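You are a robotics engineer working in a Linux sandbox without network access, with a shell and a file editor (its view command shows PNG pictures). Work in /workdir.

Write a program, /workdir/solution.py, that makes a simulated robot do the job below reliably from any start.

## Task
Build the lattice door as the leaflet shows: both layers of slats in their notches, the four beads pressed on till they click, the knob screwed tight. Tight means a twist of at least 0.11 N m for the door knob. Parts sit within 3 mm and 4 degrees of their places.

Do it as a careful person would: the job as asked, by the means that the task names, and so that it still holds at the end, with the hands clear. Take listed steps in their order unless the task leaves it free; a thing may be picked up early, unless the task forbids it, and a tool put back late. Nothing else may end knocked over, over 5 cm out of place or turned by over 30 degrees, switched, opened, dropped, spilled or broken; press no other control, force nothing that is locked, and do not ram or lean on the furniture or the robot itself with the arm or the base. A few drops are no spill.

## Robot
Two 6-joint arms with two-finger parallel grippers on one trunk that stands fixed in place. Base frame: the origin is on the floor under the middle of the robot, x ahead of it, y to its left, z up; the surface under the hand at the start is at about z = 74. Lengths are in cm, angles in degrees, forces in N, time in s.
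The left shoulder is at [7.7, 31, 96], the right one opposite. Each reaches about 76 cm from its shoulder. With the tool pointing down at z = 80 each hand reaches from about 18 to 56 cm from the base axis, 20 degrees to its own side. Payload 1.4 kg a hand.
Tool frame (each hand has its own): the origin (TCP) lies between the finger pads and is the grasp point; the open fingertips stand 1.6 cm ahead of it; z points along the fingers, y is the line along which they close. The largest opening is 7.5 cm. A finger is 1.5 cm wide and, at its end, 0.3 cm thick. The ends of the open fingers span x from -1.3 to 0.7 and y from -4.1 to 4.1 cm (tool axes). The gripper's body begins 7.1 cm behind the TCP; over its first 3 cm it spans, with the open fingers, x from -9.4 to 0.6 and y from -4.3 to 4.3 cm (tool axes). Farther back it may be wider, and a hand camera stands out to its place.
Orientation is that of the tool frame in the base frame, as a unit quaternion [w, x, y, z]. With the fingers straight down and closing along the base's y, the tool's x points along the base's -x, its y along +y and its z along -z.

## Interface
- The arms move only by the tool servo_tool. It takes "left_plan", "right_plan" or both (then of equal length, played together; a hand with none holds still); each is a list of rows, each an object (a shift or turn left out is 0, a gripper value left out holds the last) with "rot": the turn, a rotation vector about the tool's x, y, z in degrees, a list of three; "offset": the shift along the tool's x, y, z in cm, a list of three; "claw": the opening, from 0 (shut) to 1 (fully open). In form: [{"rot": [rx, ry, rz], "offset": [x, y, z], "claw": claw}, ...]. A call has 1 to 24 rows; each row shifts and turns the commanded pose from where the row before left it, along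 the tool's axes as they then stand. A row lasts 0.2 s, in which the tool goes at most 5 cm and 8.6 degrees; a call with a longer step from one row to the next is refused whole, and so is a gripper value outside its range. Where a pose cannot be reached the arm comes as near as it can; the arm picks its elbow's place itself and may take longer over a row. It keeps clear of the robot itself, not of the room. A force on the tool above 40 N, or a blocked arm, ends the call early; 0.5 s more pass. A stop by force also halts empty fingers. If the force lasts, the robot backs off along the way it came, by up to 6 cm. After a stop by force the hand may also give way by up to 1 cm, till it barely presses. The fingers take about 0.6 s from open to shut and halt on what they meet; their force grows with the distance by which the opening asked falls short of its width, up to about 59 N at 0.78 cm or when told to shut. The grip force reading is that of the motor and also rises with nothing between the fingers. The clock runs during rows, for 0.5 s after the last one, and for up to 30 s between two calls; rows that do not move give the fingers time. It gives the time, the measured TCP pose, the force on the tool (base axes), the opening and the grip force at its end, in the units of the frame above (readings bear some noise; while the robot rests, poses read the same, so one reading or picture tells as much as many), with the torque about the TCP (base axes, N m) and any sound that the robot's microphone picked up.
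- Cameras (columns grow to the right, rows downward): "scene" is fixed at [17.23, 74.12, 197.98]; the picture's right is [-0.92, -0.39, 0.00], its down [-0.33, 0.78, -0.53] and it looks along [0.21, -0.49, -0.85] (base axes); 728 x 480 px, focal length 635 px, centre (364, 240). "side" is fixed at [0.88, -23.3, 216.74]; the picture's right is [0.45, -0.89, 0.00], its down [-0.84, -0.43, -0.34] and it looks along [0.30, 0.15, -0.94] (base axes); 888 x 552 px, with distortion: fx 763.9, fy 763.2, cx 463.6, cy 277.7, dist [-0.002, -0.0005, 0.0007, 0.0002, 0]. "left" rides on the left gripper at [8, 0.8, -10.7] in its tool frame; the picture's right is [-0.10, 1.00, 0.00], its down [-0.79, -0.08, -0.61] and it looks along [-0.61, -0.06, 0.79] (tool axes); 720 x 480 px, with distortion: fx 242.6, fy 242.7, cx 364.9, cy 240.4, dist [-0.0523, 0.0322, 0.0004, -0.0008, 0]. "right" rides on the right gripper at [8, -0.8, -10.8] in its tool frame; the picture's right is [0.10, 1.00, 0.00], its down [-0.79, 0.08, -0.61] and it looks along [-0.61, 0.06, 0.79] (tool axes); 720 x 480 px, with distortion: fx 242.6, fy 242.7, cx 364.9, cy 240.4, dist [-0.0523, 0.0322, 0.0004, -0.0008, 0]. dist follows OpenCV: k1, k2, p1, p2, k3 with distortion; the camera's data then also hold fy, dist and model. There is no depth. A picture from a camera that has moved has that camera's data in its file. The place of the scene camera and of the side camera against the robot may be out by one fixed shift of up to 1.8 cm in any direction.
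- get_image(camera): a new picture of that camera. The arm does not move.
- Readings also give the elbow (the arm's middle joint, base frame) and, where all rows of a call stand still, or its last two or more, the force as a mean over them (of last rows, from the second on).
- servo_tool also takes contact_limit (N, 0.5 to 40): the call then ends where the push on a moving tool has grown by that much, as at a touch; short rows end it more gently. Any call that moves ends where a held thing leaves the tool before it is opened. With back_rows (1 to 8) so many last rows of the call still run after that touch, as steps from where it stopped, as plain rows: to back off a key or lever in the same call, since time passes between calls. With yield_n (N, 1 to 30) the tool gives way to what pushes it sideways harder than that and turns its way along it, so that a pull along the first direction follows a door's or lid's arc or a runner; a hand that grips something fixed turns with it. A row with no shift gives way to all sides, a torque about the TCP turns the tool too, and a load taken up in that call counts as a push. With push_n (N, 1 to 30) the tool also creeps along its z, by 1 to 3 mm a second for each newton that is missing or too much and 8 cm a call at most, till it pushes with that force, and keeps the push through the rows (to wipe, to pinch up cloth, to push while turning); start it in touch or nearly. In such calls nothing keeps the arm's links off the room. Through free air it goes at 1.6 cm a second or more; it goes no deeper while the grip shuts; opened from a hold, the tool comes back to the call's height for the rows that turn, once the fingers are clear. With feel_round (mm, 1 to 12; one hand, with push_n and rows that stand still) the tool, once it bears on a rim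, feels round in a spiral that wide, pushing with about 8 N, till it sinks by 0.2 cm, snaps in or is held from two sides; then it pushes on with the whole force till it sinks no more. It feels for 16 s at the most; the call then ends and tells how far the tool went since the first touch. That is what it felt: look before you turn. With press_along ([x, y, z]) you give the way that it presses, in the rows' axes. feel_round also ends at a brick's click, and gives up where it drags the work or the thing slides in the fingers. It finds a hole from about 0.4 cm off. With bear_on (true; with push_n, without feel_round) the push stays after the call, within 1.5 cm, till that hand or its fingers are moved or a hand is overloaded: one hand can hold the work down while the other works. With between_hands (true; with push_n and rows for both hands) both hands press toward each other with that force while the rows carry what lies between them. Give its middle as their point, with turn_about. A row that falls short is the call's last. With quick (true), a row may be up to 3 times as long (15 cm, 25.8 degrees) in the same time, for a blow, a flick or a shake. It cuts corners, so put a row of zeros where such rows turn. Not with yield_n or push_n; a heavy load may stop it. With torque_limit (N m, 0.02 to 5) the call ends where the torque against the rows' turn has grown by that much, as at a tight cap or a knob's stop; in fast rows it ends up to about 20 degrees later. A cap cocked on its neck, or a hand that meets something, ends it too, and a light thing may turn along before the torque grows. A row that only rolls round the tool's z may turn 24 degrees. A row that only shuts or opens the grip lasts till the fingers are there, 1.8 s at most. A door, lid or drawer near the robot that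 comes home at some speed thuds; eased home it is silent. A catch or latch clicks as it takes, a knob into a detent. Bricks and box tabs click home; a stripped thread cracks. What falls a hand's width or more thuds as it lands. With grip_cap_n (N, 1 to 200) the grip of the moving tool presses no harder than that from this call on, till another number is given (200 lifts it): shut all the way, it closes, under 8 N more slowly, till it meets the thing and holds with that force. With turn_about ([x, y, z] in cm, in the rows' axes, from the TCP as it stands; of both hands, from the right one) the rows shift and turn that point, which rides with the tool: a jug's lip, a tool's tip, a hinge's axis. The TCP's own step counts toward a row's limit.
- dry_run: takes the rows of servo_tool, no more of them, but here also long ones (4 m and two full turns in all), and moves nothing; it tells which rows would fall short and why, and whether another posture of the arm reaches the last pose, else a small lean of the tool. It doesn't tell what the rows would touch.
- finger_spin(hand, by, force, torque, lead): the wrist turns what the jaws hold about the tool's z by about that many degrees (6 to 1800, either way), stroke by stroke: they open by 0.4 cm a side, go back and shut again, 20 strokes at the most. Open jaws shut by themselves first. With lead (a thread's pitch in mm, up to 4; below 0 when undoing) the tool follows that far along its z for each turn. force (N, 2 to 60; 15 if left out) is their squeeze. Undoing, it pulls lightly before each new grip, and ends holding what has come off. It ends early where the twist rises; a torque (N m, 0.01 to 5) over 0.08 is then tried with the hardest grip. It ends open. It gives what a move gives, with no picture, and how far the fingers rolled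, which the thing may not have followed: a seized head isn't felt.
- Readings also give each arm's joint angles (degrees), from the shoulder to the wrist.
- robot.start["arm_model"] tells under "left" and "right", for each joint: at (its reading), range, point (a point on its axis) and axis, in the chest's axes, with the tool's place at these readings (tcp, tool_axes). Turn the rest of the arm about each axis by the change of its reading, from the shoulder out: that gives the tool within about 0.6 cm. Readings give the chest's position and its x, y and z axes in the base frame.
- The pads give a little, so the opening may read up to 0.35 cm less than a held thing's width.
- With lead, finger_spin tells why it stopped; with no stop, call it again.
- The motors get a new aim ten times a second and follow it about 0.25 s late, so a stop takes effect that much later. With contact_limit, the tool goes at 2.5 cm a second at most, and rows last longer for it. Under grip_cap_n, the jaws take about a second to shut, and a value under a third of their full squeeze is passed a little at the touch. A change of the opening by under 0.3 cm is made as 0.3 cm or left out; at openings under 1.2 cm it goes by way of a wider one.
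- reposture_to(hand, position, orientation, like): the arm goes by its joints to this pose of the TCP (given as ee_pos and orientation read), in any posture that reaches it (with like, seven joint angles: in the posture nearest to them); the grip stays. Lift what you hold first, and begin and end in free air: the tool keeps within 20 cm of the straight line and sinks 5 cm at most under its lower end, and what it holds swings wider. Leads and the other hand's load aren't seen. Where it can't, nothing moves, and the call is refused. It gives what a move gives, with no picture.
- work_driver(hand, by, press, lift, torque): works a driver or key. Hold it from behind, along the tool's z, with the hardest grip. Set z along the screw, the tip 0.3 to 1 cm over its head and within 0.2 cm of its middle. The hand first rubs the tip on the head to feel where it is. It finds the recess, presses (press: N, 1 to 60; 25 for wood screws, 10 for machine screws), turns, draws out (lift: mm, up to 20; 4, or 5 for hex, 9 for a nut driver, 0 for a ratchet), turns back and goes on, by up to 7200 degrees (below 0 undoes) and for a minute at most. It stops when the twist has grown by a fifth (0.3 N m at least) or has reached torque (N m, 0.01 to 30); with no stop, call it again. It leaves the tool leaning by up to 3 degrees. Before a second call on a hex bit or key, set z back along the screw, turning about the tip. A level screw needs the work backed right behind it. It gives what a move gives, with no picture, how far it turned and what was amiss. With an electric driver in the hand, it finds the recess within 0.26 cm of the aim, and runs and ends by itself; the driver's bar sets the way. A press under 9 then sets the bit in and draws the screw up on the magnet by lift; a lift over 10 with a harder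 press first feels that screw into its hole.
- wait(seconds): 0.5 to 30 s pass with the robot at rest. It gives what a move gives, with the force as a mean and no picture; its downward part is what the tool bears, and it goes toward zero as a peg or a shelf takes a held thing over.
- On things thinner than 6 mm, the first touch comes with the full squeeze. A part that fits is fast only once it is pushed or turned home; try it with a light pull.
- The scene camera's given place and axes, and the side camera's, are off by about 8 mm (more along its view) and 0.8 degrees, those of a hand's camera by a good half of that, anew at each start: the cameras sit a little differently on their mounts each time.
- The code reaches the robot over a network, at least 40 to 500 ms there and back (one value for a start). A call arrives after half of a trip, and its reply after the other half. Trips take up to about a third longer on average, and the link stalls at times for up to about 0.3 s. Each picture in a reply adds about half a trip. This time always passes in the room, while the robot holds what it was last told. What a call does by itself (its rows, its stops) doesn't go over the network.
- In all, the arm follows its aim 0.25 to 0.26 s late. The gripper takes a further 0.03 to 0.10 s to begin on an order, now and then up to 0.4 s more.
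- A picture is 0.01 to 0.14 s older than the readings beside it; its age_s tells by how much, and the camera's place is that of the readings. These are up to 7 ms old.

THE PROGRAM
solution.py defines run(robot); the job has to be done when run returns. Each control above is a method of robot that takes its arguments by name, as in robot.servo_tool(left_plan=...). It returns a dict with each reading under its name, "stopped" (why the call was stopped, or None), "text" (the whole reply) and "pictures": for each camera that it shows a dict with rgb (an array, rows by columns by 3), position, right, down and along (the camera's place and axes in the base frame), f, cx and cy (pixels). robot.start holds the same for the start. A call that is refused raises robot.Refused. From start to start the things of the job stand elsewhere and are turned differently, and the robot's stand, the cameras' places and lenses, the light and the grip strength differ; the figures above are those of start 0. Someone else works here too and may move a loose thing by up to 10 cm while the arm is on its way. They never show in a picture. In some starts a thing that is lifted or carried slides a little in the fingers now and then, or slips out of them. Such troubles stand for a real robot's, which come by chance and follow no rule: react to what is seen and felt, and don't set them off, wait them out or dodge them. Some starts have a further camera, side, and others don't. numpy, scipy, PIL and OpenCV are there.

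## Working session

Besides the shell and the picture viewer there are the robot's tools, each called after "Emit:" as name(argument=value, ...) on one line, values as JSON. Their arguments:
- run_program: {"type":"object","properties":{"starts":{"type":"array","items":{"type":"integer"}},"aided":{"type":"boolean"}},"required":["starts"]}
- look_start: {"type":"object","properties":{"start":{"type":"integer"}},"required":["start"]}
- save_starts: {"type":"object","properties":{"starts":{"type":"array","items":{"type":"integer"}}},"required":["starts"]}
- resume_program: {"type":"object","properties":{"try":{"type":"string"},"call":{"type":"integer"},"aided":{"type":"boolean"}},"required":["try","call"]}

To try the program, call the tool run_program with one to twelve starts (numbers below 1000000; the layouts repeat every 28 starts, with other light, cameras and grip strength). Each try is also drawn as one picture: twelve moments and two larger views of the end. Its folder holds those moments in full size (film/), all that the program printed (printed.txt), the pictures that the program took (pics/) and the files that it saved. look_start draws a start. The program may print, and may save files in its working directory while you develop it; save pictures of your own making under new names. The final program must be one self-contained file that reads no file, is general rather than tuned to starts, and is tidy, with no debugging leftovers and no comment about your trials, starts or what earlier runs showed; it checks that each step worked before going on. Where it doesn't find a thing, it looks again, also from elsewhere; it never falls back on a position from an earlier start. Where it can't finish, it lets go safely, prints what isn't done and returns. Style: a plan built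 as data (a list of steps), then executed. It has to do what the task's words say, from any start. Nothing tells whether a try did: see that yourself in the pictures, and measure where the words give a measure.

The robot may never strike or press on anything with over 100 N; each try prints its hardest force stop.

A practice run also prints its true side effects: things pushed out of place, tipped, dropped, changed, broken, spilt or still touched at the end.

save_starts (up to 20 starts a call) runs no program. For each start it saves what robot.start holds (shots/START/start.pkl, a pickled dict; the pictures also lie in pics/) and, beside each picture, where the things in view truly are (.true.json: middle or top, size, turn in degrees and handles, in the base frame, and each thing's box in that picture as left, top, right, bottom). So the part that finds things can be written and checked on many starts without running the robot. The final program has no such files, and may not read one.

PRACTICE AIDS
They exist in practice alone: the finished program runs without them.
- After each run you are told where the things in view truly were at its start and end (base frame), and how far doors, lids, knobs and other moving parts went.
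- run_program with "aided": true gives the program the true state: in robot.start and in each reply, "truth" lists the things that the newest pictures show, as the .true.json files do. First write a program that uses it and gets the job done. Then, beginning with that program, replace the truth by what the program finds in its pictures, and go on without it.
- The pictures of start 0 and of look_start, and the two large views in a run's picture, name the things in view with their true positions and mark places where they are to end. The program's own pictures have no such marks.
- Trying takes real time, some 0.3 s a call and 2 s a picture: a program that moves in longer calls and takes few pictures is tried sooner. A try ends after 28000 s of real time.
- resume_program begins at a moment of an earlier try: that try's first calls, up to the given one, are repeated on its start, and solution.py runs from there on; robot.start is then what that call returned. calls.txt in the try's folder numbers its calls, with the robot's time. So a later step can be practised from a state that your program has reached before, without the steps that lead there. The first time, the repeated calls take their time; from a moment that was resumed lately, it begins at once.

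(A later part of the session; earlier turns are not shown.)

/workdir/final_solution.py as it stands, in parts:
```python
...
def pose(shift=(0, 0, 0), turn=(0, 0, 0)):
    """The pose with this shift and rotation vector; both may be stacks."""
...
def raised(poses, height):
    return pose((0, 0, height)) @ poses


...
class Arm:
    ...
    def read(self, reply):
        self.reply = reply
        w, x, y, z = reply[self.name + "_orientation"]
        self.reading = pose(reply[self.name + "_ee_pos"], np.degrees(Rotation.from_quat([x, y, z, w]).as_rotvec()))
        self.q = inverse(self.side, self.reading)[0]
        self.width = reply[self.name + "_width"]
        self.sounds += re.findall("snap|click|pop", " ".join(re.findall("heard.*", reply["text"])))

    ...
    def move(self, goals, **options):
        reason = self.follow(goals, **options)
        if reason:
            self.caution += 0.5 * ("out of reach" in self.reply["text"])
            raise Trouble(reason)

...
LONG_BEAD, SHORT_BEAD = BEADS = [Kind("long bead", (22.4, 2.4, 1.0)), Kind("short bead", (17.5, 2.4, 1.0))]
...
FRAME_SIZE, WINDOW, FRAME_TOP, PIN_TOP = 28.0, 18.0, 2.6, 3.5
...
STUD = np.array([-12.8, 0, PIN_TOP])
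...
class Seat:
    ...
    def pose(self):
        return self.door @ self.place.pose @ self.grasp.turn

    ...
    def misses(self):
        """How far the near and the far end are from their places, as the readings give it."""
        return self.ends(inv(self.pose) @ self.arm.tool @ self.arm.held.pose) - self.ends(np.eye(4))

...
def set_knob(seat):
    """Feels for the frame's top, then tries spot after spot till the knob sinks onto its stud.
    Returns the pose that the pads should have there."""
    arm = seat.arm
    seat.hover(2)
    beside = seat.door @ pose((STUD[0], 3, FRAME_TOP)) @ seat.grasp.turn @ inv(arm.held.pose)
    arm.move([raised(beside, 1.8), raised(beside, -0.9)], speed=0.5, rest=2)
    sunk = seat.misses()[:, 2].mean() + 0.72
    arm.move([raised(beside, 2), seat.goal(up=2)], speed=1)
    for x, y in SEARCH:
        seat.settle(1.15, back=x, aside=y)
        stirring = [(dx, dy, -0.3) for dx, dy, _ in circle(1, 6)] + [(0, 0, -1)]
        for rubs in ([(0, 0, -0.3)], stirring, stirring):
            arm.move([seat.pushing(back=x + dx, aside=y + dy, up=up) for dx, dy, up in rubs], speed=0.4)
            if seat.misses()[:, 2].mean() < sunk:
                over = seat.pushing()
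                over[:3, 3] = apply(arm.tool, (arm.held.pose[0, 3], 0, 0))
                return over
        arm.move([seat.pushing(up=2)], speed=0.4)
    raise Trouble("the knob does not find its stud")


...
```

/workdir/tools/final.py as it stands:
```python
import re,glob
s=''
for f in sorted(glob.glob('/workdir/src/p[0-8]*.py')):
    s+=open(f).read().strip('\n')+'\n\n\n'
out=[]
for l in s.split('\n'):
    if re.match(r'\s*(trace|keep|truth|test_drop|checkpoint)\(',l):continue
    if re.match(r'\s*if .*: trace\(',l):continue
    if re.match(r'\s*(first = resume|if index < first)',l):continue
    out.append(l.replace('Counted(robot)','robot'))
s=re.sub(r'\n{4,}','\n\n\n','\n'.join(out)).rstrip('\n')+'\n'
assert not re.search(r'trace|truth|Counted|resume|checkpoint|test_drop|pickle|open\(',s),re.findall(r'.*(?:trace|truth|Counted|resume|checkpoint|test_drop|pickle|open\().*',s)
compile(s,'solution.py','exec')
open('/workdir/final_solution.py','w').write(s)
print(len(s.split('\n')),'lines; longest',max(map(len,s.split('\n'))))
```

```bash
cd /workdir; for r in runs/057_start*; do echo "== $r"; grep -vE '^(right|left) t' $r/printed.txt | head -12 | cut -c1-200; done
```

```text
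== runs/057_start348
lay one upper short slat: the short slat has slid in the fingers
The lattice door is built.
== runs/057_start349
The lattice door is built.
== runs/057_start350
The lattice door is built.
== runs/057_start351
The lattice door is built.
== runs/057_start352
press on one short bead: the short bead has slid in the fingers
The lattice door is built.
== runs/057_start353
lay one upper short slat: the short slat has slid in the fingers
press on one long bead: stopped in row 6 (left hand): the held thing left the tool; the commanded pose is now the measured one
The lattice door is built.
== runs/057_start354
The lattice door is built.
== runs/057_start355
lay one lower long slat: the fingers missed the long slat
lay one upper short slat: the short slat has slid in the fingers
press on one short bead: the short bead has slid in the fingers
press on one short bead: the short bead does not click
The lattice door is built.
== runs/057_start356
lay one lower short slat: the short slat has slid in the fingers
lay one upper medium slat: the medium slat is not where it was
The lattice door is built.
== runs/057_start357
press on one short bead: the fingers missed the short bead
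press on one short bead: stopped in row 6 (right hand): the held thing left the tool; the commanded pose is now the measured one
screw the knob tight: stopped in row 5 (left hand): the held thing left the tool; the commanded pose is now the measured one
The lattice door is built.
== runs/057_start358
The lattice door is built.
== runs/057_start359
lay one upper long slat: the long slat has slid in the fingers
lay one upper medium slat: stopped in row 6 (right hand): the held thing left the tool; the commanded pose is now the measured one
screw the knob tight: the knob does not get tight
screw the knob tight: the knob does not get tight
The lattice door is built.
```

```bash
cd /workdir; cp -r src src_old11; cat tools/ed.py; python3 - <<'E'
s=open('src/p7_steps.py').read()
old='''    beside = seat.door @ pose((STUD[0], 3, FRAME_TOP)) @ seat.grasp.turn @ inv(arm.held.pose)
    arm.move([raised(beside, 1.8), raised(beside, -0.9)], speed=0.5, rest=2)
    sunk = seat.misses()[:, 2].mean() + 0.72
'''
new='''    beside = seat.door @ pose((STUD[0] - 0.3, 3, FRAME_TOP)) @ seat.grasp.turn @ inv(arm.held.pose)
    arm.move([raised(beside, 1.8), raised(beside, -0.9)], speed=0.5, rest=2)
    felt = seat.misses()[:, 2].mean()
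    on_bead = felt > 0.55
    sunk = felt - on_bead * SHORT_BEAD.size[2] + 0.72
'''
assert old in s
open('src/p7_steps.py','w').write(s.replace(old,new))
E
python3 tools/final.py; sed -n 1,420p final_solution.py
```

```text
import glob
def sub(old,new):
    fs=[f for f in glob.glob('/workdir/src/*.py') if old in open(f).read()]
    assert len(fs)==1 and open(fs[0]).read().count(old)==1,(old,fs)
    s=open(fs[0]).read();open(fs[0],'w').write(s.replace(old,new))
def between(start,end,new):
    fs=[f for f in glob.glob('/workdir/src/*.py') if start in open(f).read()];assert len(fs)==1,(start,fs)
    s=open(fs[0]).read();assert s.count(start)==1,start;i=s.index(start);j=s.index(end,i+1) if end else len(s);open(fs[0],'w').write(s[:i]+new+s[j:])
1935 lines; longest 138
"""Builds the lattice door: two layers of slats, four beads and the knob.

The hand cameras do the measuring. The door frame serves as the target that
calibrates both arms, and every part is fitted by its edges on the table, in the
fingers and in its place. Lengths are in cm, angles in degrees, poses 4 x 4.
"""
import re
from collections import namedtuple
from functools import cached_property, partial
from itertools import islice

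import cv2
import numpy as np
from numpy.linalg import inv, norm
from scipy.optimize import least_squares, linear_sum_assignment, minimize
from scipy.spatial.transform import Rotation

TABLE = 74.0


class Trouble(Exception):
    """A step did not work out."""


# ---------------------------------------------------------------- poses

def pose(shift=(0, 0, 0), turn=(0, 0, 0)):
    """The pose with this shift and rotation vector; both may be stacks."""
    shift, turn = np.broadcast_arrays(np.array(shift, float), np.array(turn, float))
    result = np.zeros(shift.shape[:-1] + (4, 4))
    turns = Rotation.from_rotvec(np.radians(turn.reshape(-1, 3)))
    result[..., :3, :3] = turns.as_matrix().reshape(shift.shape + (3,))
    result[..., :3, 3] = shift
    result[..., 3, 3] = 1
    return result


def vec(x, y, z):
    return np.stack(np.broadcast_arrays(x, y, z), -1).astype(float)


def flat(x, y, z, yaw):
    return pose(vec(x, y, z), vec(0, 0, yaw))


def raised(poses, height):
    return pose((0, 0, height)) @ poses


def nudge(six):
    return pose(six[..., :3], six[..., 3:])


def twist(m):
    """Shift and rotation vector of a pose, the inverse of nudge."""
    turn = Rotation.from_matrix(m[..., :3, :3]).as_rotvec()
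    return np.concatenate([m[..., :3, 3], np.degrees(turn)], -1)


def apply(m, points):
    shift = m[:3, 3] if m.ndim == 2 else m[..., None, :3, 3]
    return np.asarray(points, float) @ np.swapaxes(m[..., :3, :3], -1, -2) + shift


def yaw_of(m):
    return np.degrees(np.arctan2(m[..., 1, 0], m[..., 0, 0]))


def wrap(angle, period=360):
    return (angle + period / 2) % period - period / 2


def unit(v):
    return v / norm(v, axis=-1, keepdims=True)


def grid(*axes):
    """Every combination of the axes' values, one flat array an axis."""
    return [a.ravel() for a in np.meshgrid(*axes, indexing="ij")]


DOWN = pose(turn=(0, 180, 0))


def hand_pose(x, y, z, yaw, lean=0, bank=0):
    """Fingers down; at yaw 0, lean points them toward +x and bank toward +y."""
    return flat(x, y, z, yaw) @ pose(turn=vec(bank, 0, 0)) @ pose(turn=vec(0, 180 - np.array(lean), 0))


# ---------------------------------------------------------------- kinematics

UPPER_ARM, FOREARM, WRIST, ELBOW_BEND = 26.40, 25.23, 7.4, 13.78
WRIST_TO_TCP = np.array([4.42, 0, 16.63])
# The upper front corner of the plate that carries the shoulders.
PLATE = np.array([15.4, 43.5, 83.5])
JOINT_LOW = np.array([-148, -88, 2, -88, 2, -118])
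JOINT_HIGH = np.array([173, 118, 175, 88, 178, 118])


def shoulder(side):
    """The first joint's place; side is 1 for the left arm and -1 for the right."""
    return np.array([6.0, 30.0 * side, 96.0])


def forward(side, q):
    links = [((0, 0, 0), (0, 0, -side), 0), ((2, 0, 0), (0, 1, 0), 0),
             ((0, 0, UPPER_ARM), (0, 1, 0), -ELBOW_BEND), ((0, 0, FOREARM), (0, 1, 0), ELBOW_BEND),
             ((0, 0, WRIST), (-side, 0, 0), -90), ((0, 0, 0), (0, 0, -side), 0)]
    m = pose(shoulder(side))
    for i, (offset, axis, zero) in enumerate(links):
        m = m @ pose(offset, (q[..., i, None] + zero) * np.array(axis))
    return m @ pose(WRIST_TO_TCP)


def inverse(side, m):
    """The joint angles for tool poses, and how far the arm could still stretch."""
    along = m[..., :3, 2]
    wrist = m[..., :3, 3] - m[..., :3, :3] @ WRIST_TO_TCP - shoulder(side)
    azimuth = np.arctan2(wrist[..., 1], wrist[..., 0])
    out, across = vec(np.cos(azimuth), np.sin(azimuth), 0), vec(-np.sin(azimuth), np.cos(azimuth), 0)
    swing = np.arcsin(np.clip((along * across).sum(-1), -1, 1))
    pitch = np.arctan2((along * out).sum(-1), along[..., 2]) % (2 * np.pi)
    r = norm(wrist[..., :2], axis=-1) - 2 - WRIST * np.sin(pitch)
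    h = wrist[..., 2] - WRIST * np.cos(pitch)
    span = np.hypot(r, h)
    bend = np.arccos(np.clip((span ** 2 - UPPER_ARM ** 2 - FOREARM ** 2) / (2 * UPPER_ARM * FOREARM), -1, 1))
    lift = np.arctan2(r, h) - np.arctan2(FOREARM * np.sin(bend), UPPER_ARM + FOREARM * np.cos(bend))
    hinge = unit(np.cross(along, across))
    roll = np.arctan2((m[..., :3, 1] * hinge).sum(-1), (m[..., :3, 1] * np.cross(hinge, along)).sum(-1))
    q = np.stack([-side * azimuth, lift, bend, pitch - lift - bend, side * swing, -side * roll], -1)
    return np.degrees(q) + [0, 0, ELBOW_BEND, -ELBOW_BEND, 90, 0], UPPER_ARM + FOREARM - span


# ---------------------------------------------------------------- arms

MAX_OPENING = 7.5
TIP = 1.6
# A finger's outline in tool axes: z, thickness, and x of its back edge.
FINGER = np.array([(1.2, 0.37, -0.92), (0.2, 0.53, -1.81), (-0.2, 0.59, -2.06), (-0.8, 0.70, -2.43),
                   (-1.2, 0.81, -2.68), (-3.2, 1.64, -3.93), (-5.2, 2.5, -5.2)])
FINGER_FRONT = 0.55
MOUNT = {"left": pose((7.98, 0.78, -10.72), (-28.46, -31.35, 91.77)),
         "right": pose((7.98, -0.78, -10.80), (-30.55, -27.72, 81.09))}
# The calibration: six joint zeros, the camera's mount, two wrist sags, the shoulder's two tilts and its shift.
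USUAL_ERRORS = np.array([0.1, 0.9, 0.15, 0.2] + [0.0] * 8 + [0.7, 0.5, 0.0, -1.0, 0.17, 0.0, 0.09])
ERROR_SPREAD = np.array([0.5, 0.3, 0.3] + [2.2] * 3 + [0.4] * 6 + [0.2] * 2 + [0.25] * 2 + [0.15] * 3)
# The joints at which the fingertips are where they are read, whatever the joints' zeros.
HOME = inverse(1, hand_pose(38, 30, 90, 0))[0]
# N cm for each degree by which a joint trails its aim.
STIFFNESS = np.array([135] * 3 + [16.5] * 3)


class Arm:
    """One arm. Its goals and its tool are true poses; its aim is what the motors are told."""

    def __init__(self, robot, name, sounds):
        self.robot, self.name, self.sounds = robot, name, sounds
        self.side = 1 if name == "left" else -1
        self.errors = USUAL_ERRORS
        self.held = None
        self.caution = 0.0
        self.read(robot.start)
        self.aim, self.aim_doubt = self.reading, 0.0

    def read(self, reply):
        self.reply = reply
        w, x, y, z = reply[self.name + "_orientation"]
        self.reading = pose(reply[self.name + "_ee_pos"], np.degrees(Rotation.from_quat([x, y, z, w]).as_rotvec()))
        self.q = inverse(self.side, self.reading)[0]
        self.width = reply[self.name + "_width"]
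        self.sounds += re.findall("snap|click|pop", " ".join(re.findall("heard.*", reply["text"])))

    def joint_errors(self, q, errors):
        result = np.zeros(q.shape) + errors[:6]
        result[..., 3] += errors[12] * np.sin(np.radians(q[..., 1:4].sum(-1)))
        result[..., 4] += errors[13] * np.cos(np.radians(q[..., 4]))
        return result

    def footing(self, errors):
        usual, actual = forward(self.side, HOME + [USUAL_ERRORS[:6], errors[:6]])[:, :3, 3]
        return pose(shoulder(self.side) + errors[16:] + usual - actual, (*errors[14:16], 0)) @ pose(-shoulder(self.side))

    def tool_at(self, q, errors=None):
        errors = self.errors if errors is None else errors
        return self.footing(errors) @ forward(self.side, q + self.joint_errors(q, errors))

    def joints_for(self, goals):
        """The joints' readings at these true poses, and how far the arm could still stretch."""
        q, slack = inverse(self.side, inv(self.footing(self.errors)) @ goals)
        return q - self.joint_errors(q - self.joint_errors(q, self.errors), self.errors), slack

    def mount(self, errors=None):
        return nudge((self.errors if errors is None else errors)[6:12]) @ MOUNT[self.name]

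    @property
    def tool(self):
        return self.tool_at(self.q)

    @property
    def goal(self):
        return self.tool_at(inverse(self.side, self.aim)[0])

    def bearing(self, goal, points, forces):
        """The goal to aim at so that the soft arm, held up at this one, pushes with these forces at these points."""
        q, step = self.joints_for(goal)[0], 0.01
        moves = apply(self.tool_at(q + step * np.eye(6)) @ inv(self.tool_at(q)), points) - points
        return self.tool_at(q + (moves * forces).sum((1, 2)) / np.radians(step) / STIFFNESS)

    def steps(self, goals, speed):
        """Rows that lead through the goals, in hundredths as the robot takes them, each with the aim that it ends at."""
        aim, steps = self.aim, []
        for goal in goals:
            end = forward(self.side, self.joints_for(goal)[0])
            change = twist(inv(aim) @ end)
            count = int(max(norm(change[:3]) / speed, norm(change[3:]) / min(8, 2 + 2 * speed))) + 1
            turn = (change[3:] / count).round(2)
            for left in range(count, 0, -1):
                offset = ((inv(aim) @ end)[:3, 3] / left).round(2)
                aim = aim @ pose(offset, turn)
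                steps.append(({"offset": offset.tolist(), "rot": turn.tolist()}, aim))
        return steps

    def follow(self, goals, speed=3.5, rest=1, opening=None, **options):
        """Moves through the goals at speed cm a row. Returns why it stopped early, or None."""
        steps = self.steps(goals, speed)
        steps += [({"offset": [0, 0, 0]}, steps[-1][1] if steps else self.aim)] * rest
        claw = {} if opening is None else {"claw": float(np.clip(opening / MAX_OPENING, 0, 1))}
        for first in range(0, len(steps), 24):
            part = steps[first:first + 24]
            reply = self.robot.servo_tool(**{self.name + "_plan": [dict(row, **claw) for row, _ in part]}, **options)
            self.read(reply)
            self.aim = part[-1][1]
            if reply["stopped"] or "out of reach" in reply["text"]:
                self.lose_aim()
                return reply["stopped"] or "the arm fell short"
        return None

    def move(self, goals, **options):
        reason = self.follow(goals, **options)
        if reason:
            self.caution += 0.5 * ("out of reach" in self.reply["text"])
            raise Trouble(reason)

    def grip(self, opening):
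        self.follow([], opening=opening)

    def lose_aim(self):
        """Notes that the robot itself has changed the aim."""
        self.aim, self.aim_doubt = self.reading, 1.0

    def recover_aim(self):
        """In free air, draws a doubtful aim toward the reading, less each time."""
        lag = twist(inv(self.aim) @ self.reading)
        if norm(lag[:3]) > 1:
            self.aim_doubt = 1.0
        self.aim = self.aim @ nudge(self.aim_doubt * lag)
        self.aim_doubt = max(0.6 * self.aim_doubt, min(self.aim_doubt, 0.15))


# ---------------------------------------------------------------- pictures

Fit = namedtuple("Fit", "pose score points matched")


def finger_edges(opening):
    z = np.arange(1.2, -3.3, -0.2)
    thick, back = (np.interp(-z, -FINGER[:, 0], FINGER[:, i]) for i in (1, 2))
    lines = [line * [1, side, 1] for side in (1, -1)
             for line in (vec(FINGER_FRONT, opening / 2 + thick, z), vec(back, opening / 2, z),
                          vec(np.linspace(-0.4, 0.25, 5), opening / 2, TIP))]
    return np.vstack(lines), unit(np.vstack([np.gradient(line, axis=0) for line in lines]))


def corners(size, bottom=0.0):
    """The corners of a box that stands on its origin."""
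    length, width, height = size
    return vec(*grid([-length / 2, length / 2], [-width / 2, width / 2], [bottom, height]))


class View:
    """A picture of a hand camera, with the arm's joints at that moment."""

    def __init__(self, arm):
        picture = arm.robot.get_image(camera=arm.name)["pictures"][arm.name]
        self.arm, self.q, self.opening = arm, arm.q, arm.width
        self.rgb = picture["rgb"]
        self.focal = np.array([picture["f"], picture.get("fy", picture["f"])])
        self.centre = np.array([picture["cx"], picture["cy"]])
        self.dist = picture.get("dist", np.zeros(5))

    @property
    def tool(self):
        return self.arm.tool_at(self.q)

    @property
    def camera(self):
        return self.tool @ self.arm.mount()

    def project(self, points):
        """Pixels of points given in the camera's axes."""
        x, y = (points[..., i] / np.maximum(points[..., 2], 0.5) for i in (0, 1))
        k1, k2, p1, p2, k3 = self.dist
        r = x * x + y * y
        gain = 1 + r * (k1 + r * (k2 + r * k3))
        ideal = np.stack([x * gain + 2 * p1 * x * y + p2 * (r + 2 * x * x),
                          y * gain + 2 * p2 * x * y + p1 * (r + 2 * y * y)], -1)
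        return ideal * self.focal + self.centre

    def mask(self, solids, margin=4):
        """The pixels that these convex solids cover, each given by points in the base frame."""
        covered = np.zeros(self.rgb.shape[:2], np.uint8)
        to_camera, share = inv(self.camera), np.linspace(0, 1, 25)[:, None, None, None]
        for solid in solids:
            points = apply(to_camera, solid)
            points = (share * points[:, None] + (1 - share) * points[None]).reshape(-1, 3)
            points = points[points[:, 2] > 0.4 * norm(points, axis=1)]
            if len(points):
                cv2.fillConvexPoly(covered, cv2.convexHull(self.project(points).round().astype(np.int32)), 1)
        return cv2.dilate(covered, np.ones((2 * margin + 1,) * 2)) > 0

    def body_mask(self, margin=4):
        body = vec(*grid([-9.4, 1.2], [-4.6, 4.6], [-6.6, -14]))
        knuckles = vec(*grid([-6, 0.9], np.array([-1, 1]) * (self.opening / 2 + 2.7), [-5.2, -7.5]))
        return self.mask([apply(self.tool, solid) for solid in (body, knuckles)], margin)

    def gripper_mask(self, margin=4):
        outline = np.vstack([(TIP, 0.35, -0.6), FINGER])
        finger = np.array([(x, self.opening / 2 + y, z) for z, thick, back in outline
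                           for x in (back, FINGER_FRONT) for y in (0, thick)])
        halves = [part * [1, side, 1] for side in (1, -1) for part in (finger[:20], finger[16:])]
        return self.mask([apply(self.tool, solid) for solid in halves], margin) | self.body_mask(margin)

    def in_sight(self, points, hidden):
        """Pixels of points in the camera's axes, and which of them the picture shows."""
        pixels = self.project(points)
        height, width = hidden.shape
        seen = (points[..., 2] > 1) & (pixels > 3).all(-1) & (pixels < (width - 4, height - 4)).all(-1)
        column, row = pixels[seen].astype(int).T
        seen[seen] = ~hidden[row, column]
        return pixels, seen

    def shows(self, points):
        return self.in_sight(apply(inv(self.camera), points), self.gripper_mask())[1].all()

    def sample(self, image, pixels):
        pixels = pixels.astype(np.float32)
        return cv2.remap(image, pixels[..., 0], pixels[..., 1], cv2.INTER_LINEAR, borderMode=cv2.BORDER_REPLICATE)

    def nearest_edges(self, tone, pixels, along, radius):
        """For each pixel, the offset and the contrast of the likeliest edge across its line."""
        across = along[:, ::-1] * [-1, 1]
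        offsets = np.arange(-radius - 1, radius + 1.01, 0.5)
        line = pixels[:, None] + across[:, None] * offsets[:, None]
        profile = sum(self.sample(tone, line + step * along[:, None]) for step in (-1, 0, 1)) / 3
        slope, offsets = profile[:, :-2] - profile[:, 2:], offsets[2:-2]
        slope = norm(slope, axis=2) if tone.ndim == 3 else np.maximum(slope, 0)
        before, middle, after = slope[:, :-2], slope[:, 1:-1], slope[:, 2:]
        merit = middle * (middle >= before) * (middle >= after) * np.exp(-0.5 * (offsets / radius) ** 2)
        best = np.arange(len(pixels)), merit.argmax(1)
        bend = np.minimum(before[best] - 2 * middle[best] + after[best], -1e-6)
        offset = offsets[best[1]] + np.clip(0.25 * (before[best] - after[best]) / bend, -0.5, 0.5)
        return across, offset, middle[best] * (merit[best] > 4)

    def fit(self, edges, guess, spread, radii, hidden, by_colour=False, pivot=(0, 0, 0)):
        """The pose near the guess at which a model's edges lie on the picture's.

        edges(eye) gives points and directions in the model's axes; spread is the trust in
        the guess along these axes and about them at the pivot, radii the search widths in pixels.
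        With by_colour only edges count that have wood on their left and the table on their right.
        """
        tone = 80 * np.clip(self.colours[..., 0], 0.05, 0.55) if by_colour else self.tone
        start, back, change = inv(self.camera) @ guess @ pose(pivot), inv(pose(pivot)), np.zeros(6)
        prior = 1 / np.array(spread, float) ** 2
        for radius in radii:
            model = start @ nudge(change) @ back
            points, directions = edges(inv(model)[:3, 3])
            pixels, seen = self.in_sight(apply(model, points), hidden)
            points, directions, pixels = points[seen], directions[seen], pixels[seen]
            if len(points) < 12:
                return Fit(guess, 0.0, points, np.zeros(len(points), bool))
            along = unit(self.project(apply(model, points + 0.01 * directions)) - pixels)
            across, offset, contrast = self.nearest_edges(tone, pixels, along, radius)
            trust = np.minimum(contrast / 12, 1) ** 2 * min(1, 60 / len(points)) / 0.3 ** 2
            for _ in range(5):
                trials = start @ nudge(change + np.vstack([np.zeros(6), 0.001 * np.eye(6)])) @ back
                misses = ((self.project(apply(trials, points)) - pixels) * across).sum(-1) - offset
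                miss, slopes = misses[0], (misses[1:] - misses[0]) / 0.001
                weighted = slopes * trust / (1 + (miss / (radius / 5 + 0.1)) ** 2)
                change -= np.linalg.solve(weighted @ slopes.T + np.diag(prior), weighted @ miss + prior * change)
        matched = (contrast > 0) & (abs(miss) < 0.4 * radii[-1])
        return Fit(self.camera @ start @ nudge(change) @ back, matched.mean(), points, matched)

    @cached_property
    def tone(self):
        return cv2.GaussianBlur((255 * (np.arange(256, dtype=np.float32) / 255) ** 1.3)[self.rgb], (0, 0), 0.6)

    @cached_property
    def colours(self):
        """Redness, brightness and paleness of each pixel against the table's, all as logarithms."""
        red, green, blue = cv2.split(np.log(cv2.GaussianBlur(self.rgb.astype(np.float32), (0, 0), 0.8) + 4))
        # Where a bright picture cuts the red off, the lack of blue still tells how red the wood is.
        restored = np.where(red > np.log(248), np.interp(green - blue, [0.4, 0.9], [-0.1, 0.45]), red - green)
        colours = np.dstack([np.maximum(red - green, restored.astype(np.float32)), red, green - blue - 4 * (red - green)])
        plane = vec(*grid(np.arange(22, 76, 0.7), np.arange(-83, 84, 0.7), TABLE))
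        pixels, seen = self.in_sight(apply(inv(self.camera), plane), self.gripper_mask(12))
        if not seen.any():
            raise Trouble("the table is not in the picture")
        seen &= abs(plane[:, 1]) <= max(55, np.percentile(abs(plane[seen, 1]), 40))
        column, row = pixels[seen].astype(int).T
        found = colours[row, column]
        greenest = found[:, 0] < np.percentile(found[:, 0], 15) + 0.12
        return colours - np.median(found[greenest], axis=0)


# ---------------------------------------------------------------- the door and its parts
# The door's axes: the origin on the table under the window's middle, x toward the hinges.

Kind = namedtuple("Kind", "name size")
SLATS = [Kind(name + " slat", (length, 1.8, 0.9)) for name, length in (("long", 28.6), ("medium", 20.6), ("short", 12.6))]
LONG_SLAT = SLATS[0]
```

```bash
cd /workdir; sed -n 520,905p final_solution.py
```

```text
        return (norm(np.maximum(beyond, 0), axis=-1) + np.minimum(beyond.max(-1), 0)).min(-1)

    def axis_toward(self, direction):
        """The direction along the frame's rails that is nearest to this one."""
        axes = (self.pose @ flat(0, 0, 0, [0, 90, 180, 270]))[:, :3, 0]
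        return axes[(axes @ direction).argmax()]

    def add(self, place):
        self.filled.append(place)
        self.blocks.append((place.pose, *place.kind.size[:2], place.pose[2, 3] + place.kind.size[2]))
        self.steps = [self.steps_round(block) for block in self.blocks]

    def steps_round(self, block):
        """The relief's steps along a block's rim: feet, directions with the higher side on their
        left, heights, whether they rise from the table and whether they lie within the frame."""
        where, length, width, _ = block
        line, along, out = rim(length, width, 0.25)
        line, along, out = apply(where, line) * [1, 1, 0], along @ where[:3, :3].T, out @ where[:3, :3].T
        sides = np.array([-0.12, -0.01, 0.01, 0.12])[:, None, None, None]
        levels = self.height(line + sides * out + np.array([-0.13, 0, 0.13])[:, None, None] * along)
        far_in, inside, outside, far_out = levels[:, 1]
        chosen = (np.ptp(levels, axis=1) == 0).all(0) & ((inside - outside) * (far_in - far_out) > 0.01)
        along *= np.sign(inside - outside)[:, None]
        high, low = np.maximum(inside, outside), np.minimum(inside, outside)
        return [a[chosen] for a in (line, along, high, low == 0, np.full(len(line), length != FRAME_SIZE))]

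    def height(self, points):
        heights = np.zeros(points.shape[:-1])
        for block, length, width, top in self.blocks:
            local = abs((points[..., :2] - block[:2, 3]) @ block[:2, :2])
            heights[(local[..., 0] < length / 2) & (local[..., 1] < width / 2)] = top
        return heights

    def open_to(self, eye, points):
        """Which of these points the door does not hide from the eye."""
        rays = eye - points
        share = np.linspace(0.02, 1, 16)[:, None] * (PIN_TOP + 0.2 - points[:, 2]) / rays[:, 2]
        way = points + share[..., None] * rays
        return (self.height(way) <= way[..., 2]).all(0)

    def edges(self, eye, outline_only=False):
        feet, directions, tops, on_table, inner = map(np.concatenate, zip(*self.steps))
        facing = ((eye - feet) * np.cross(directions, (0, 0, 1))).sum(1) > 0
        on_table &= ~(inner & bool(self.filled))
        at_foot = on_table & facing
        at_top = on_table & ~facing if outline_only else inner | ~facing
        points = np.vstack([feet[at_foot], (feet + vec(0, 0, tops))[at_top]])
        directions = np.vstack([directions[at_foot], directions[at_top]])
        seen = self.open_to(eye, points)
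        return points[seen], directions[seen]

    def fit(self, view, guess, covered=()):
        """The door's pose in a picture, sought ever wider round the guess till it fits."""
        hidden = view.gripper_mask() | view.mask(covered)
        outline, fits = partial(self.edges, outline_only=True), []
        for doubt in range(3):
            start = guess
            if doubt > 1:
                start = view.fit(outline, start, [1.5] * 3 + [3] * 3, (36, 24, 16, 10), hidden, by_colour=True).pose
            if doubt > 0:
                start = view.fit(outline, start, [0.5] * 3 + [1] * 3, (14, 9, 6), hidden).pose
            fits.append(view.fit(self.edges, start, [0.3] * 3 + [0.5] * 3, (6, 4, 3, 2), hidden))
            if fits[-1].score > 0.74 and is_door(fits[-1]):
                break
        return max(fits, key=lambda fit: fit.matched.sum())

    def search(self, view):
        """The best fit of the door anywhere in a picture, whichever way round it lies."""
        cell = 0.5
        xs, ys = np.arange(10, 90, cell), np.arange(-50, 50, cell)
        plane = vec(xs[:, None], ys[None], TABLE + FRAME_TOP / 2)
        pixels, seen = view.in_sight(apply(inv(view.camera), plane), view.gripper_mask(10))
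        wood = view.sample(np.clip(view.colours[..., 0] / 0.2 - 1, -1, 1), pixels) * seen
        offsets = np.arange(-44, 45) * cell
        best = []
        for yaw in range(0, 90, 6):
            distance = abs(apply(flat(0, 0, 0, -yaw), vec(offsets[:, None], offsets[None], 0))).max(-1)
            zones = [distance < WINDOW / 2 - 0.5, distance < FRAME_SIZE / 2 + 0.5, distance < FRAME_SIZE / 2 + 2.5]
            pattern = np.select(zones, [0.18 * min(len(self.filled), 10) - 1.5, 1, -1])
            match = cv2.filter2D(wood, -1, pattern, borderType=cv2.BORDER_CONSTANT)
            row, column = np.unravel_index(match.argmax(), match.shape)
            best.append((match.max(), xs[row], ys[column], yaw))
        _, x, y, yaw = max(best)
        return self.fit(view, flat(x, y, TABLE, yaw))

    def stud_sign(self, view, guess):
        """How much less red than the wood round it the spot is where the steel stud should be."""
        spots = np.vstack([STUD - vec(0, 0, np.linspace(0.1, 0.7, 4)), circle(1, 12) * (1, 1.6, 0) + (STUD[0], 0, FRAME_TOP)])
        pixels, seen = view.in_sight(apply(inv(view.camera) @ guess, spots), view.gripper_mask())
        redness = view.sample(view.colours[..., 0], pixels[None])[0]
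        return (np.median(redness[4:]) - redness[:4].mean()) * seen.all()


def is_door(fit):
    return fit.score > 0.55 and fit.matched.sum() > 130


def locate_fingers(view):
    """Where the middle between the open fingers lies in the camera's axes, or None."""
    fit = view.fit(lambda eye: finger_edges(view.opening), view.tool, [0.5] * 6, (16, 10, 6, 3, 2), np.zeros(view.rgb.shape[:2], bool))
    return (inv(view.camera) @ fit.pose)[:3, 3] if fit.score > 0.75 else None


def calibrate(arms, sightings, fingers, door_pose):
    """Fits the arms' errors to the door as their cameras saw it. Returns its pose and the misfits in cm.

    sightings holds (arm, joints, the door in the camera's axes), fingers (arm, the TCP in these axes).
    """
    count = len(ERROR_SPREAD)

    def misfits(x):
        door = inv(flat(x[-3], x[-2], TABLE, x[-1]))
        views, rest = [], []
        for index, arm in enumerate(arms):
            errors = x[index * count:(index + 1) * count]
            own = [(q, seen) for other, q, seen in sightings if other is arm]
            if own:
                q, seen = map(np.array, zip(*own))
                views.append(twist(door @ arm.tool_at(q, errors) @ arm.mount(errors) @ seen))
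            tips = [tip for other, tip in fingers if other is arm]
            if tips:
                rest.append(apply(arm.mount(errors), np.median(tips, axis=0)) / 0.04)
            rest.append((errors - USUAL_ERRORS) / ERROR_SPREAD)
        return np.vstack(views), np.concatenate(rest)

    def residuals(x):
        views, rest = misfits(x)
        return np.concatenate([(views / ([0.09] * 3 + [0.17] * 3)).ravel(), rest])

    start = np.concatenate([arm.errors for arm in arms] + [door_pose[:2, 3], [yaw_of(door_pose)]])
    x = least_squares(residuals, start, loss="soft_l1", f_scale=2, max_nfev=30).x
    for index, arm in enumerate(arms):
        arm.errors = x[index * count:(index + 1) * count]
    return flat(x[-3], x[-2], TABLE, x[-1]), norm(misfits(x)[0][:, :3], axis=1)


# ---------------------------------------------------------------- the table and what lies on it

CELL = 0.25
MAP_X, MAP_Y = np.arange(8, 100, CELL), np.arange(-84, 84, CELL)
MAP_POINTS = vec(MAP_X[:, None], MAP_Y[None], TABLE + 0.45)
# Wood is redder than WOOD; the slats are paler than PALE, the frame and the beads darker, the knob paler than BRASS.
WOOD, PALE, BRASS = 0.27, -1.6, -1.3


def mosaic(views, covered):
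    """The colours of the table's plane from above, and where it was seen."""
    total, weight = np.zeros(MAP_POINTS.shape), np.zeros(MAP_POINTS.shape[:2])
    for view in views:
        eye = view.camera[:3, 3]
        pixels, seen = view.in_sight(apply(inv(view.camera), MAP_POINTS), view.gripper_mask(6) | view.mask(covered, 2))
        sharpness = seen * ((eye[2] - TABLE) / norm(MAP_POINTS - eye, axis=-1) ** 3) ** 2
        # A burnt-out pixel counts only where no picture shows more, and then as far brighter than the table.
        burnt = view.sample(view.rgb, pixels).min(-1) > 240
        sharpness *= np.where(MAP_Y * view.arm.side > -10, 1, 0.1) * np.where(burnt, 0.02, 1)
        total += sharpness[..., None] * (view.sample(view.colours, pixels) + vec(0, burnt, 0))
        weight += sharpness
    seen = weight > 2e-10
    return total / np.maximum(weight, 1e-12)[..., None] * seen[..., None], seen


def cells(points):
    """The map's rows and columns under these points."""
    return (np.clip(((points[..., 0] - MAP_X[0]) / CELL).round().astype(int), 0, len(MAP_X) - 1),
            np.clip(((points[..., 1] - MAP_Y[0]) / CELL).round().astype(int), 0, len(MAP_Y) - 1))


def footprint(points, margin=0.0):
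    """The cells under a convex solid, widened by the margin."""
    covered = np.zeros(MAP_POINTS.shape[:2], np.uint8)
    cv2.fillConvexPoly(covered, cv2.convexHull(np.stack(cells(points)[::-1], -1).astype(np.int32)), 1)
    return distance_to(covered > 0) <= margin


def distance_to(region):
    return cv2.distanceTransform((~region).astype(np.uint8), cv2.DIST_L2, 5) * CELL


def blobs(region):
    count, labels = cv2.connectedComponents(region.astype(np.uint8), connectivity=4)
    areas = np.bincount(labels.ravel()) * CELL ** 2
    return [labels == i for i in range(1, count) if areas[i] > 2]


def best_bar(evidence, kinds, centre, reach):
    """The bar that covers most of the evidence (1 for, -1 against) near the centre, with its gain."""
    offsets = np.arange(-reach, reach, CELL)
    patch = vec(offsets[:, None], offsets[None], 0)
    best = (-np.inf,)
    for yaw in np.arange(0, 180, 1.5):
        turned = flat(*centre, TABLE, yaw)
        picture = evidence[cells(apply(turned, patch))]
        for kind in kinds:
            box = tuple(int(round(side / CELL)) for side in kind.size[1::-1])
            gains = cv2.boxFilter(picture, -1, box, normalize=False, borderType=cv2.BORDER_CONSTANT) * CELL ** 2
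            row, column = np.unravel_index(gains.argmax(), gains.shape)
            if gains[row, column] > best[0]:
                half_cell = [CELL / 2 * (side % 2 == 0) for side in box[::-1]]
                middle = offsets[row] - half_cell[0], offsets[column] - half_cell[1], 0
                best = gains[row, column], Part(kind, turned @ pose(middle))
    return best


class Part:
    """A loose part: x along it, the origin on its underside."""

    def __init__(self, kind, where):
        self.kind, self.pose = kind, where

    @property
    def solid(self):
        return apply(self.pose, corners(self.kind.size))


def level(m):
    """The pose flat on the table that is nearest to this one."""
    return flat(m[0, 3], m[1, 3], TABLE, yaw_of(m))


def locate_bar(view, kind, guess, door):
    """The slat or bead that lies on the table near the guess, flat or on edge, or None."""
    hidden, spread, fits = view.gripper_mask() | view.mask([door.solid]), (1, 1, 0.01, 0.02, 0.02, 3), []
    height, width, length = sorted(kind.size)
    for shape, doubt in ((Kind(kind.name, (length, width, height)), 0), (Kind(kind.name, (length, height, width)), 0.1)):
        rough = view.fit(partial(bar_outline, shape), guess, spread, (16, 10, 6, 4), hidden, by_colour=True)
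        fine = view.fit(partial(bar_edges, shape), rough.pose, spread, (3, 2), hidden)
        fits.append(((rough.score + fine.score) / 2 - doubt, Part(shape, level(fine.pose))))
    score, part = max(fits, key=lambda fit: fit[0])
    return part if score > 0.55 else None


def locate_knob(view, guess):
    """The knob, in the posture whose silhouette covers the brass near the guess best, or None."""
    zoom, to_camera = 2, inv(view.camera)
    corner = view.project(apply(to_camera, raised(guess, 1.3)[:3, 3])) - 50
    window = corner + np.dstack(np.meshgrid(*[np.arange(0, 100, 1 / zoom)] * 2))
    brassy = np.minimum(view.colours[..., 0] / 0.15 - 1, (view.colours[..., 2] - BRASS) / 0.4)
    brass = view.sample(np.clip(brassy, -1, 1) * ~view.gripper_mask(2), window)
    pieces = [np.vstack([circle(radius, 24) + (0, 0, z) for z, radius in piece]) for piece in KNOB_PROFILE]

    def silhouette(kind, x):
        where = to_camera @ guess @ flat(*x[:2], 0, 30 * x[2]) @ KNOB_AXES[kind]
        covered = np.zeros(brass.shape, np.uint8)
        for piece in pieces:
            outline = (view.project(apply(where, piece)) - corner) * zoom * 16
            cv2.fillConvexPoly(covered, cv2.convexHull(outline.astype(np.int32)), 1, shift=4)
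        return covered

    fits = []
    for kind, turn in [(KNOB, 0), (UPTURNED_KNOB, 0)] + [(LYING_KNOB, turn) for turn in range(0, 12, 2)]:
        simplex = np.vstack([np.zeros(3), 0.6 * np.eye(3)]) + (0, 0, turn)
        result = minimize(lambda x: -(silhouette(kind, x) * brass).sum(), simplex[0], method="Nelder-Mead",
                          options={"initial_simplex": simplex, "xatol": 0.01, "fatol": 2})
        fits.append((result.fun, kind, result.x * (1, 1, kind == LYING_KNOB)))
    _, kind, x = min(fits, key=lambda fit: fit[0])
    inside = silhouette(kind, x) > 0
    around = (cv2.dilate(inside.astype(np.uint8), np.ones((15, 15))) > 0) & ~inside
    contrast = brass[inside].sum() / (inside.sum() + 1) - brass[around].sum() / (around.sum() + 1)
    return Part(kind, guess @ flat(*x[:2], 0, 30 * x[2])) if contrast > 1 else None


def locate(view, kind, guess, door):
    return locate_knob(view, guess) if kind in KNOBS else locate_bar(view, kind, guess, door)


def relief(door, parts):
    """How high the door and the loose parts stand over each cell."""
    heights = door.height(apply(inv(door.pose), MAP_POINTS))
    for part in parts:
        heights[footprint(part.solid)] = part.kind.size[2]
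    return heights


def resting(kind, spots, heights):
    """The poses in which a bar comes to rest when it falls on the relief at these spots."""
    along = np.linspace(-0.5, 0.5, 16) * kind.size[0]
    under = cv2.dilate(heights, np.ones((5, 5)))[cells(apply(spots, vec(along, 0, 0)))]
    slopes = (under[:, None, 8:] - under[:, :8, None]) / (along[8:] - along[:8, None])
    middles = (under[:, :8, None] - slopes * along[:8, None]).reshape(len(spots), -1)
    slope = slopes.reshape(len(spots), -1)[range(len(spots)), middles.argmax(1)]
    return spots @ pose(vec(0, 0, middles.max(1)), vec(0, -np.degrees(np.arctan(slope)), 0))


def locate_fallen(views, fallen, door, parts):
    """A bar that fell near this pose, found by its edges and by wood of its colour where none is known to be, or None."""
    kind, heights = fallen.kind, relief(door, parts)
    alike = SLATS if kind in SLATS else BEADS
    known = [part.solid for part in parts if part.kind in alike]
    known += [apply(door.pose @ place.pose, corners(place.kind.size)) for place in door.filled if place.kind in alike]
    if kind in BEADS:
        rail = corners((FRAME_SIZE, (FRAME_SIZE - WINDOW) / 2, FRAME_TOP)) + (0, (FRAME_SIZE + WINDOW) / 4, 0)
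        known += list(apply(door.pose @ flat(0, 0, 0, [0, 90, 180, 270]), rail))
    evidence = []
    for view in views:
        its_colour = (view.colours[..., 0] > WOOD) & ((view.colours[..., 2] > PALE) == (kind in SLATS))
        evidence.append((view, np.where(its_colour, np.where(view.mask(known, 2), 0.1, 1), -1), view.gripper_mask()))
    top = vec(*grid(np.linspace(-0.48, 0.48, 24), [-0.4, 0, 0.4], [1])) * kind.size

    def cover(poses):
        shares = []
        for view, image, hidden in evidence:
            pixels, seen = view.in_sight(apply(inv(view.camera) @ poses, top), hidden)
            column, row = (pixels * seen[..., None]).round().astype(int).transpose(2, 0, 1)
            shares.append((image[row, column] * seen).mean(1))
        return np.mean(shares, axis=0)

    def refined(guess):
        for view, _, hidden in evidence:
            guess = view.fit(partial(bar_top, kind), guess, (0.4, 0.3, 0.03, 0.5, 0.3, 3), (8, 5, 3), hidden).pose
        scores = [view.fit(partial(bar_top, kind), guess, (0.1, 0.06, 0.06, 1, 0.3, 0.3), (3, 2), hidden).score
                  for view, _, hidden in evidence]
        return min(scores) + cover(guess[None])[0], guess

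    x, y, yaw = grid(*[np.arange(-11, 11.1, 0.6)] * 2, np.arange(-90, 90, 3))
    poses = resting(kind, level(fallen.pose) @ flat(x, y, 0, yaw), heights)
    score, best = max(map(refined, poses[np.argsort(-cover(poses))[:60]]), key=lambda pair: pair[0])
    return Part(kind, best) if score > 0.75 else None


def opened(region, width):
    """The region without all that is narrower than the width."""
    kernel = np.ones((int(width / CELL) | 1,) * 2)
    return cv2.morphologyEx(region.astype(np.uint8), cv2.MORPH_OPEN, kernel) > 0


def find_parts(colours, seen, top):
    """The slats and beads that a mosaic shows on the table's top, and what may be the knob, the likeliest first."""
    def surrounded(solid):
        beside = footprint(solid, 1.5) & ~footprint(solid, 0.7) & seen
        return (abs(redness[beside]) < 0.2).sum() / (beside.sum() + 1)

    redness, parts, knobs = colours[..., 0], [], []
    wood = (redness > WOOD) & top
    for blob in blobs(wood & (distance_to(opened(wood, 5.5)) > 2)):
        points = MAP_POINTS[blob]
        centre, reach = points[:, :2].mean(0), norm(np.ptp(points, axis=0)) / 2 + 3
        if reach < 6.5 and surrounded(points) > 0.6:
            knobs.append((np.maximum(redness[blob] - WOOD, 0).sum(), Part(LYING_KNOB, flat(*centre, TABLE, 0))))
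        near = distance_to(blob) < 0.6
        rest = near.copy()
        while 6.5 < reach < 30 and rest.sum() * CELL ** 2 > 14:
            evidence = np.where(near, np.clip(redness / WOOD - 1, -1, rest), -1.0 * seen).astype(np.float32)
            _, part = best_bar(evidence, BARS, centre, reach)
            dark = np.median(colours[footprint(part.solid), 2]) < PALE
            other_wood = colours[..., 2] > -2.45 * redness if dark else colours[..., 2] < -2.65 * redness
            evidence[(evidence > 0) & other_wood] *= 0.3
            gain, part = best_bar(evidence, BEADS if dark else SLATS, centre, reach)
            if gain < (0.72 if dark else 0.55) * np.prod(part.kind.size[:2]) or surrounded(part.solid) < 0.3:
                break
            parts.append(part)
            rest &= ~footprint(part.solid, 0.5)
    return parts + [knob for size, knob in sorted(knobs, key=lambda pair: -pair[0])[:6] if size > 1.5]


class Table:
    """What a survey shows: the top, the loose parts on it and the tall things to keep off."""

    def __init__(self, views, door, top=None):
        plate = corners((2 * PLATE[0], 2 * PLATE[1], PLATE[2]), bottom=80)
        colours, seen = mosaic(views, [door.solid, plate])
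        bare = seen & (abs(colours[..., 0]) < 0.13) & (colours[..., 1] < 0.45)
        wide = [blob for blob in blobs(opened(bare, 4)) if blob.sum() * CELL ** 2 > 200 and MAP_POINTS[blob][:, 0].mean() > 25]
        self.top = footprint(MAP_POINTS[np.any(wide, axis=0)]) if top is None else top
        self.to_edge = distance_to(~self.top)
        found = [part for part in find_parts(colours, seen, self.to_edge > 0.5) if self.to_edge[cells(part.pose[:3, 3])] > 1.6]
        knobs = (locate_knob(view, part.pose) for part in found if part.kind in KNOBS
                 for view in sorted(views, key=lambda view: norm(view.camera[:3, 3] - part.pose[:3, 3])) if view.shows(part.solid))
        self.parts = [part for part in found if part.kind in BARS] + list(islice(filter(None, knobs), 1))
        known = [bare, ~self.top, footprint(door.solid, 3)] + [footprint(part.solid, 1.5) for part in self.parts]
        self.to_tall = distance_to(opened(~np.any(known, axis=0), 4))


# ---------------------------------------------------------------- reach

CARRY = 7.0
PARK = {side: hand_pose(28, 45 * side, 95, 20 * side) for side in (1, -1)}
# Points of the hand in tool axes: those that can meet the room, with their radii ...
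HAND = np.array([(-9.4, 4.3, -5.4), (-9.4, -4.3, -5.4), (0.6, 4.6, -5.4), (0.6, -4.6, -5.4), (8, 0, -10.7)])
HAND_RADII = np.array([0.05, 0.05, 0.05, 0.05, 3.0])
# ... and those that the robot keeps off its own plate, with how far.
GUARDED = np.array([(-9.2, 4.3, -2.7), (-9.2, -4.3, -2.7), (0.6, 4.6, -2.7), (0.6, -4.6, -2.7), (8, 0, -10.7), (0, 0, TIP)])
GUARDED_RADII = np.array([3.7, 3.7, 3.7, 3.7, 4.9, 3.0])


def spine(kind):
    """Points along the underside of a part."""
```

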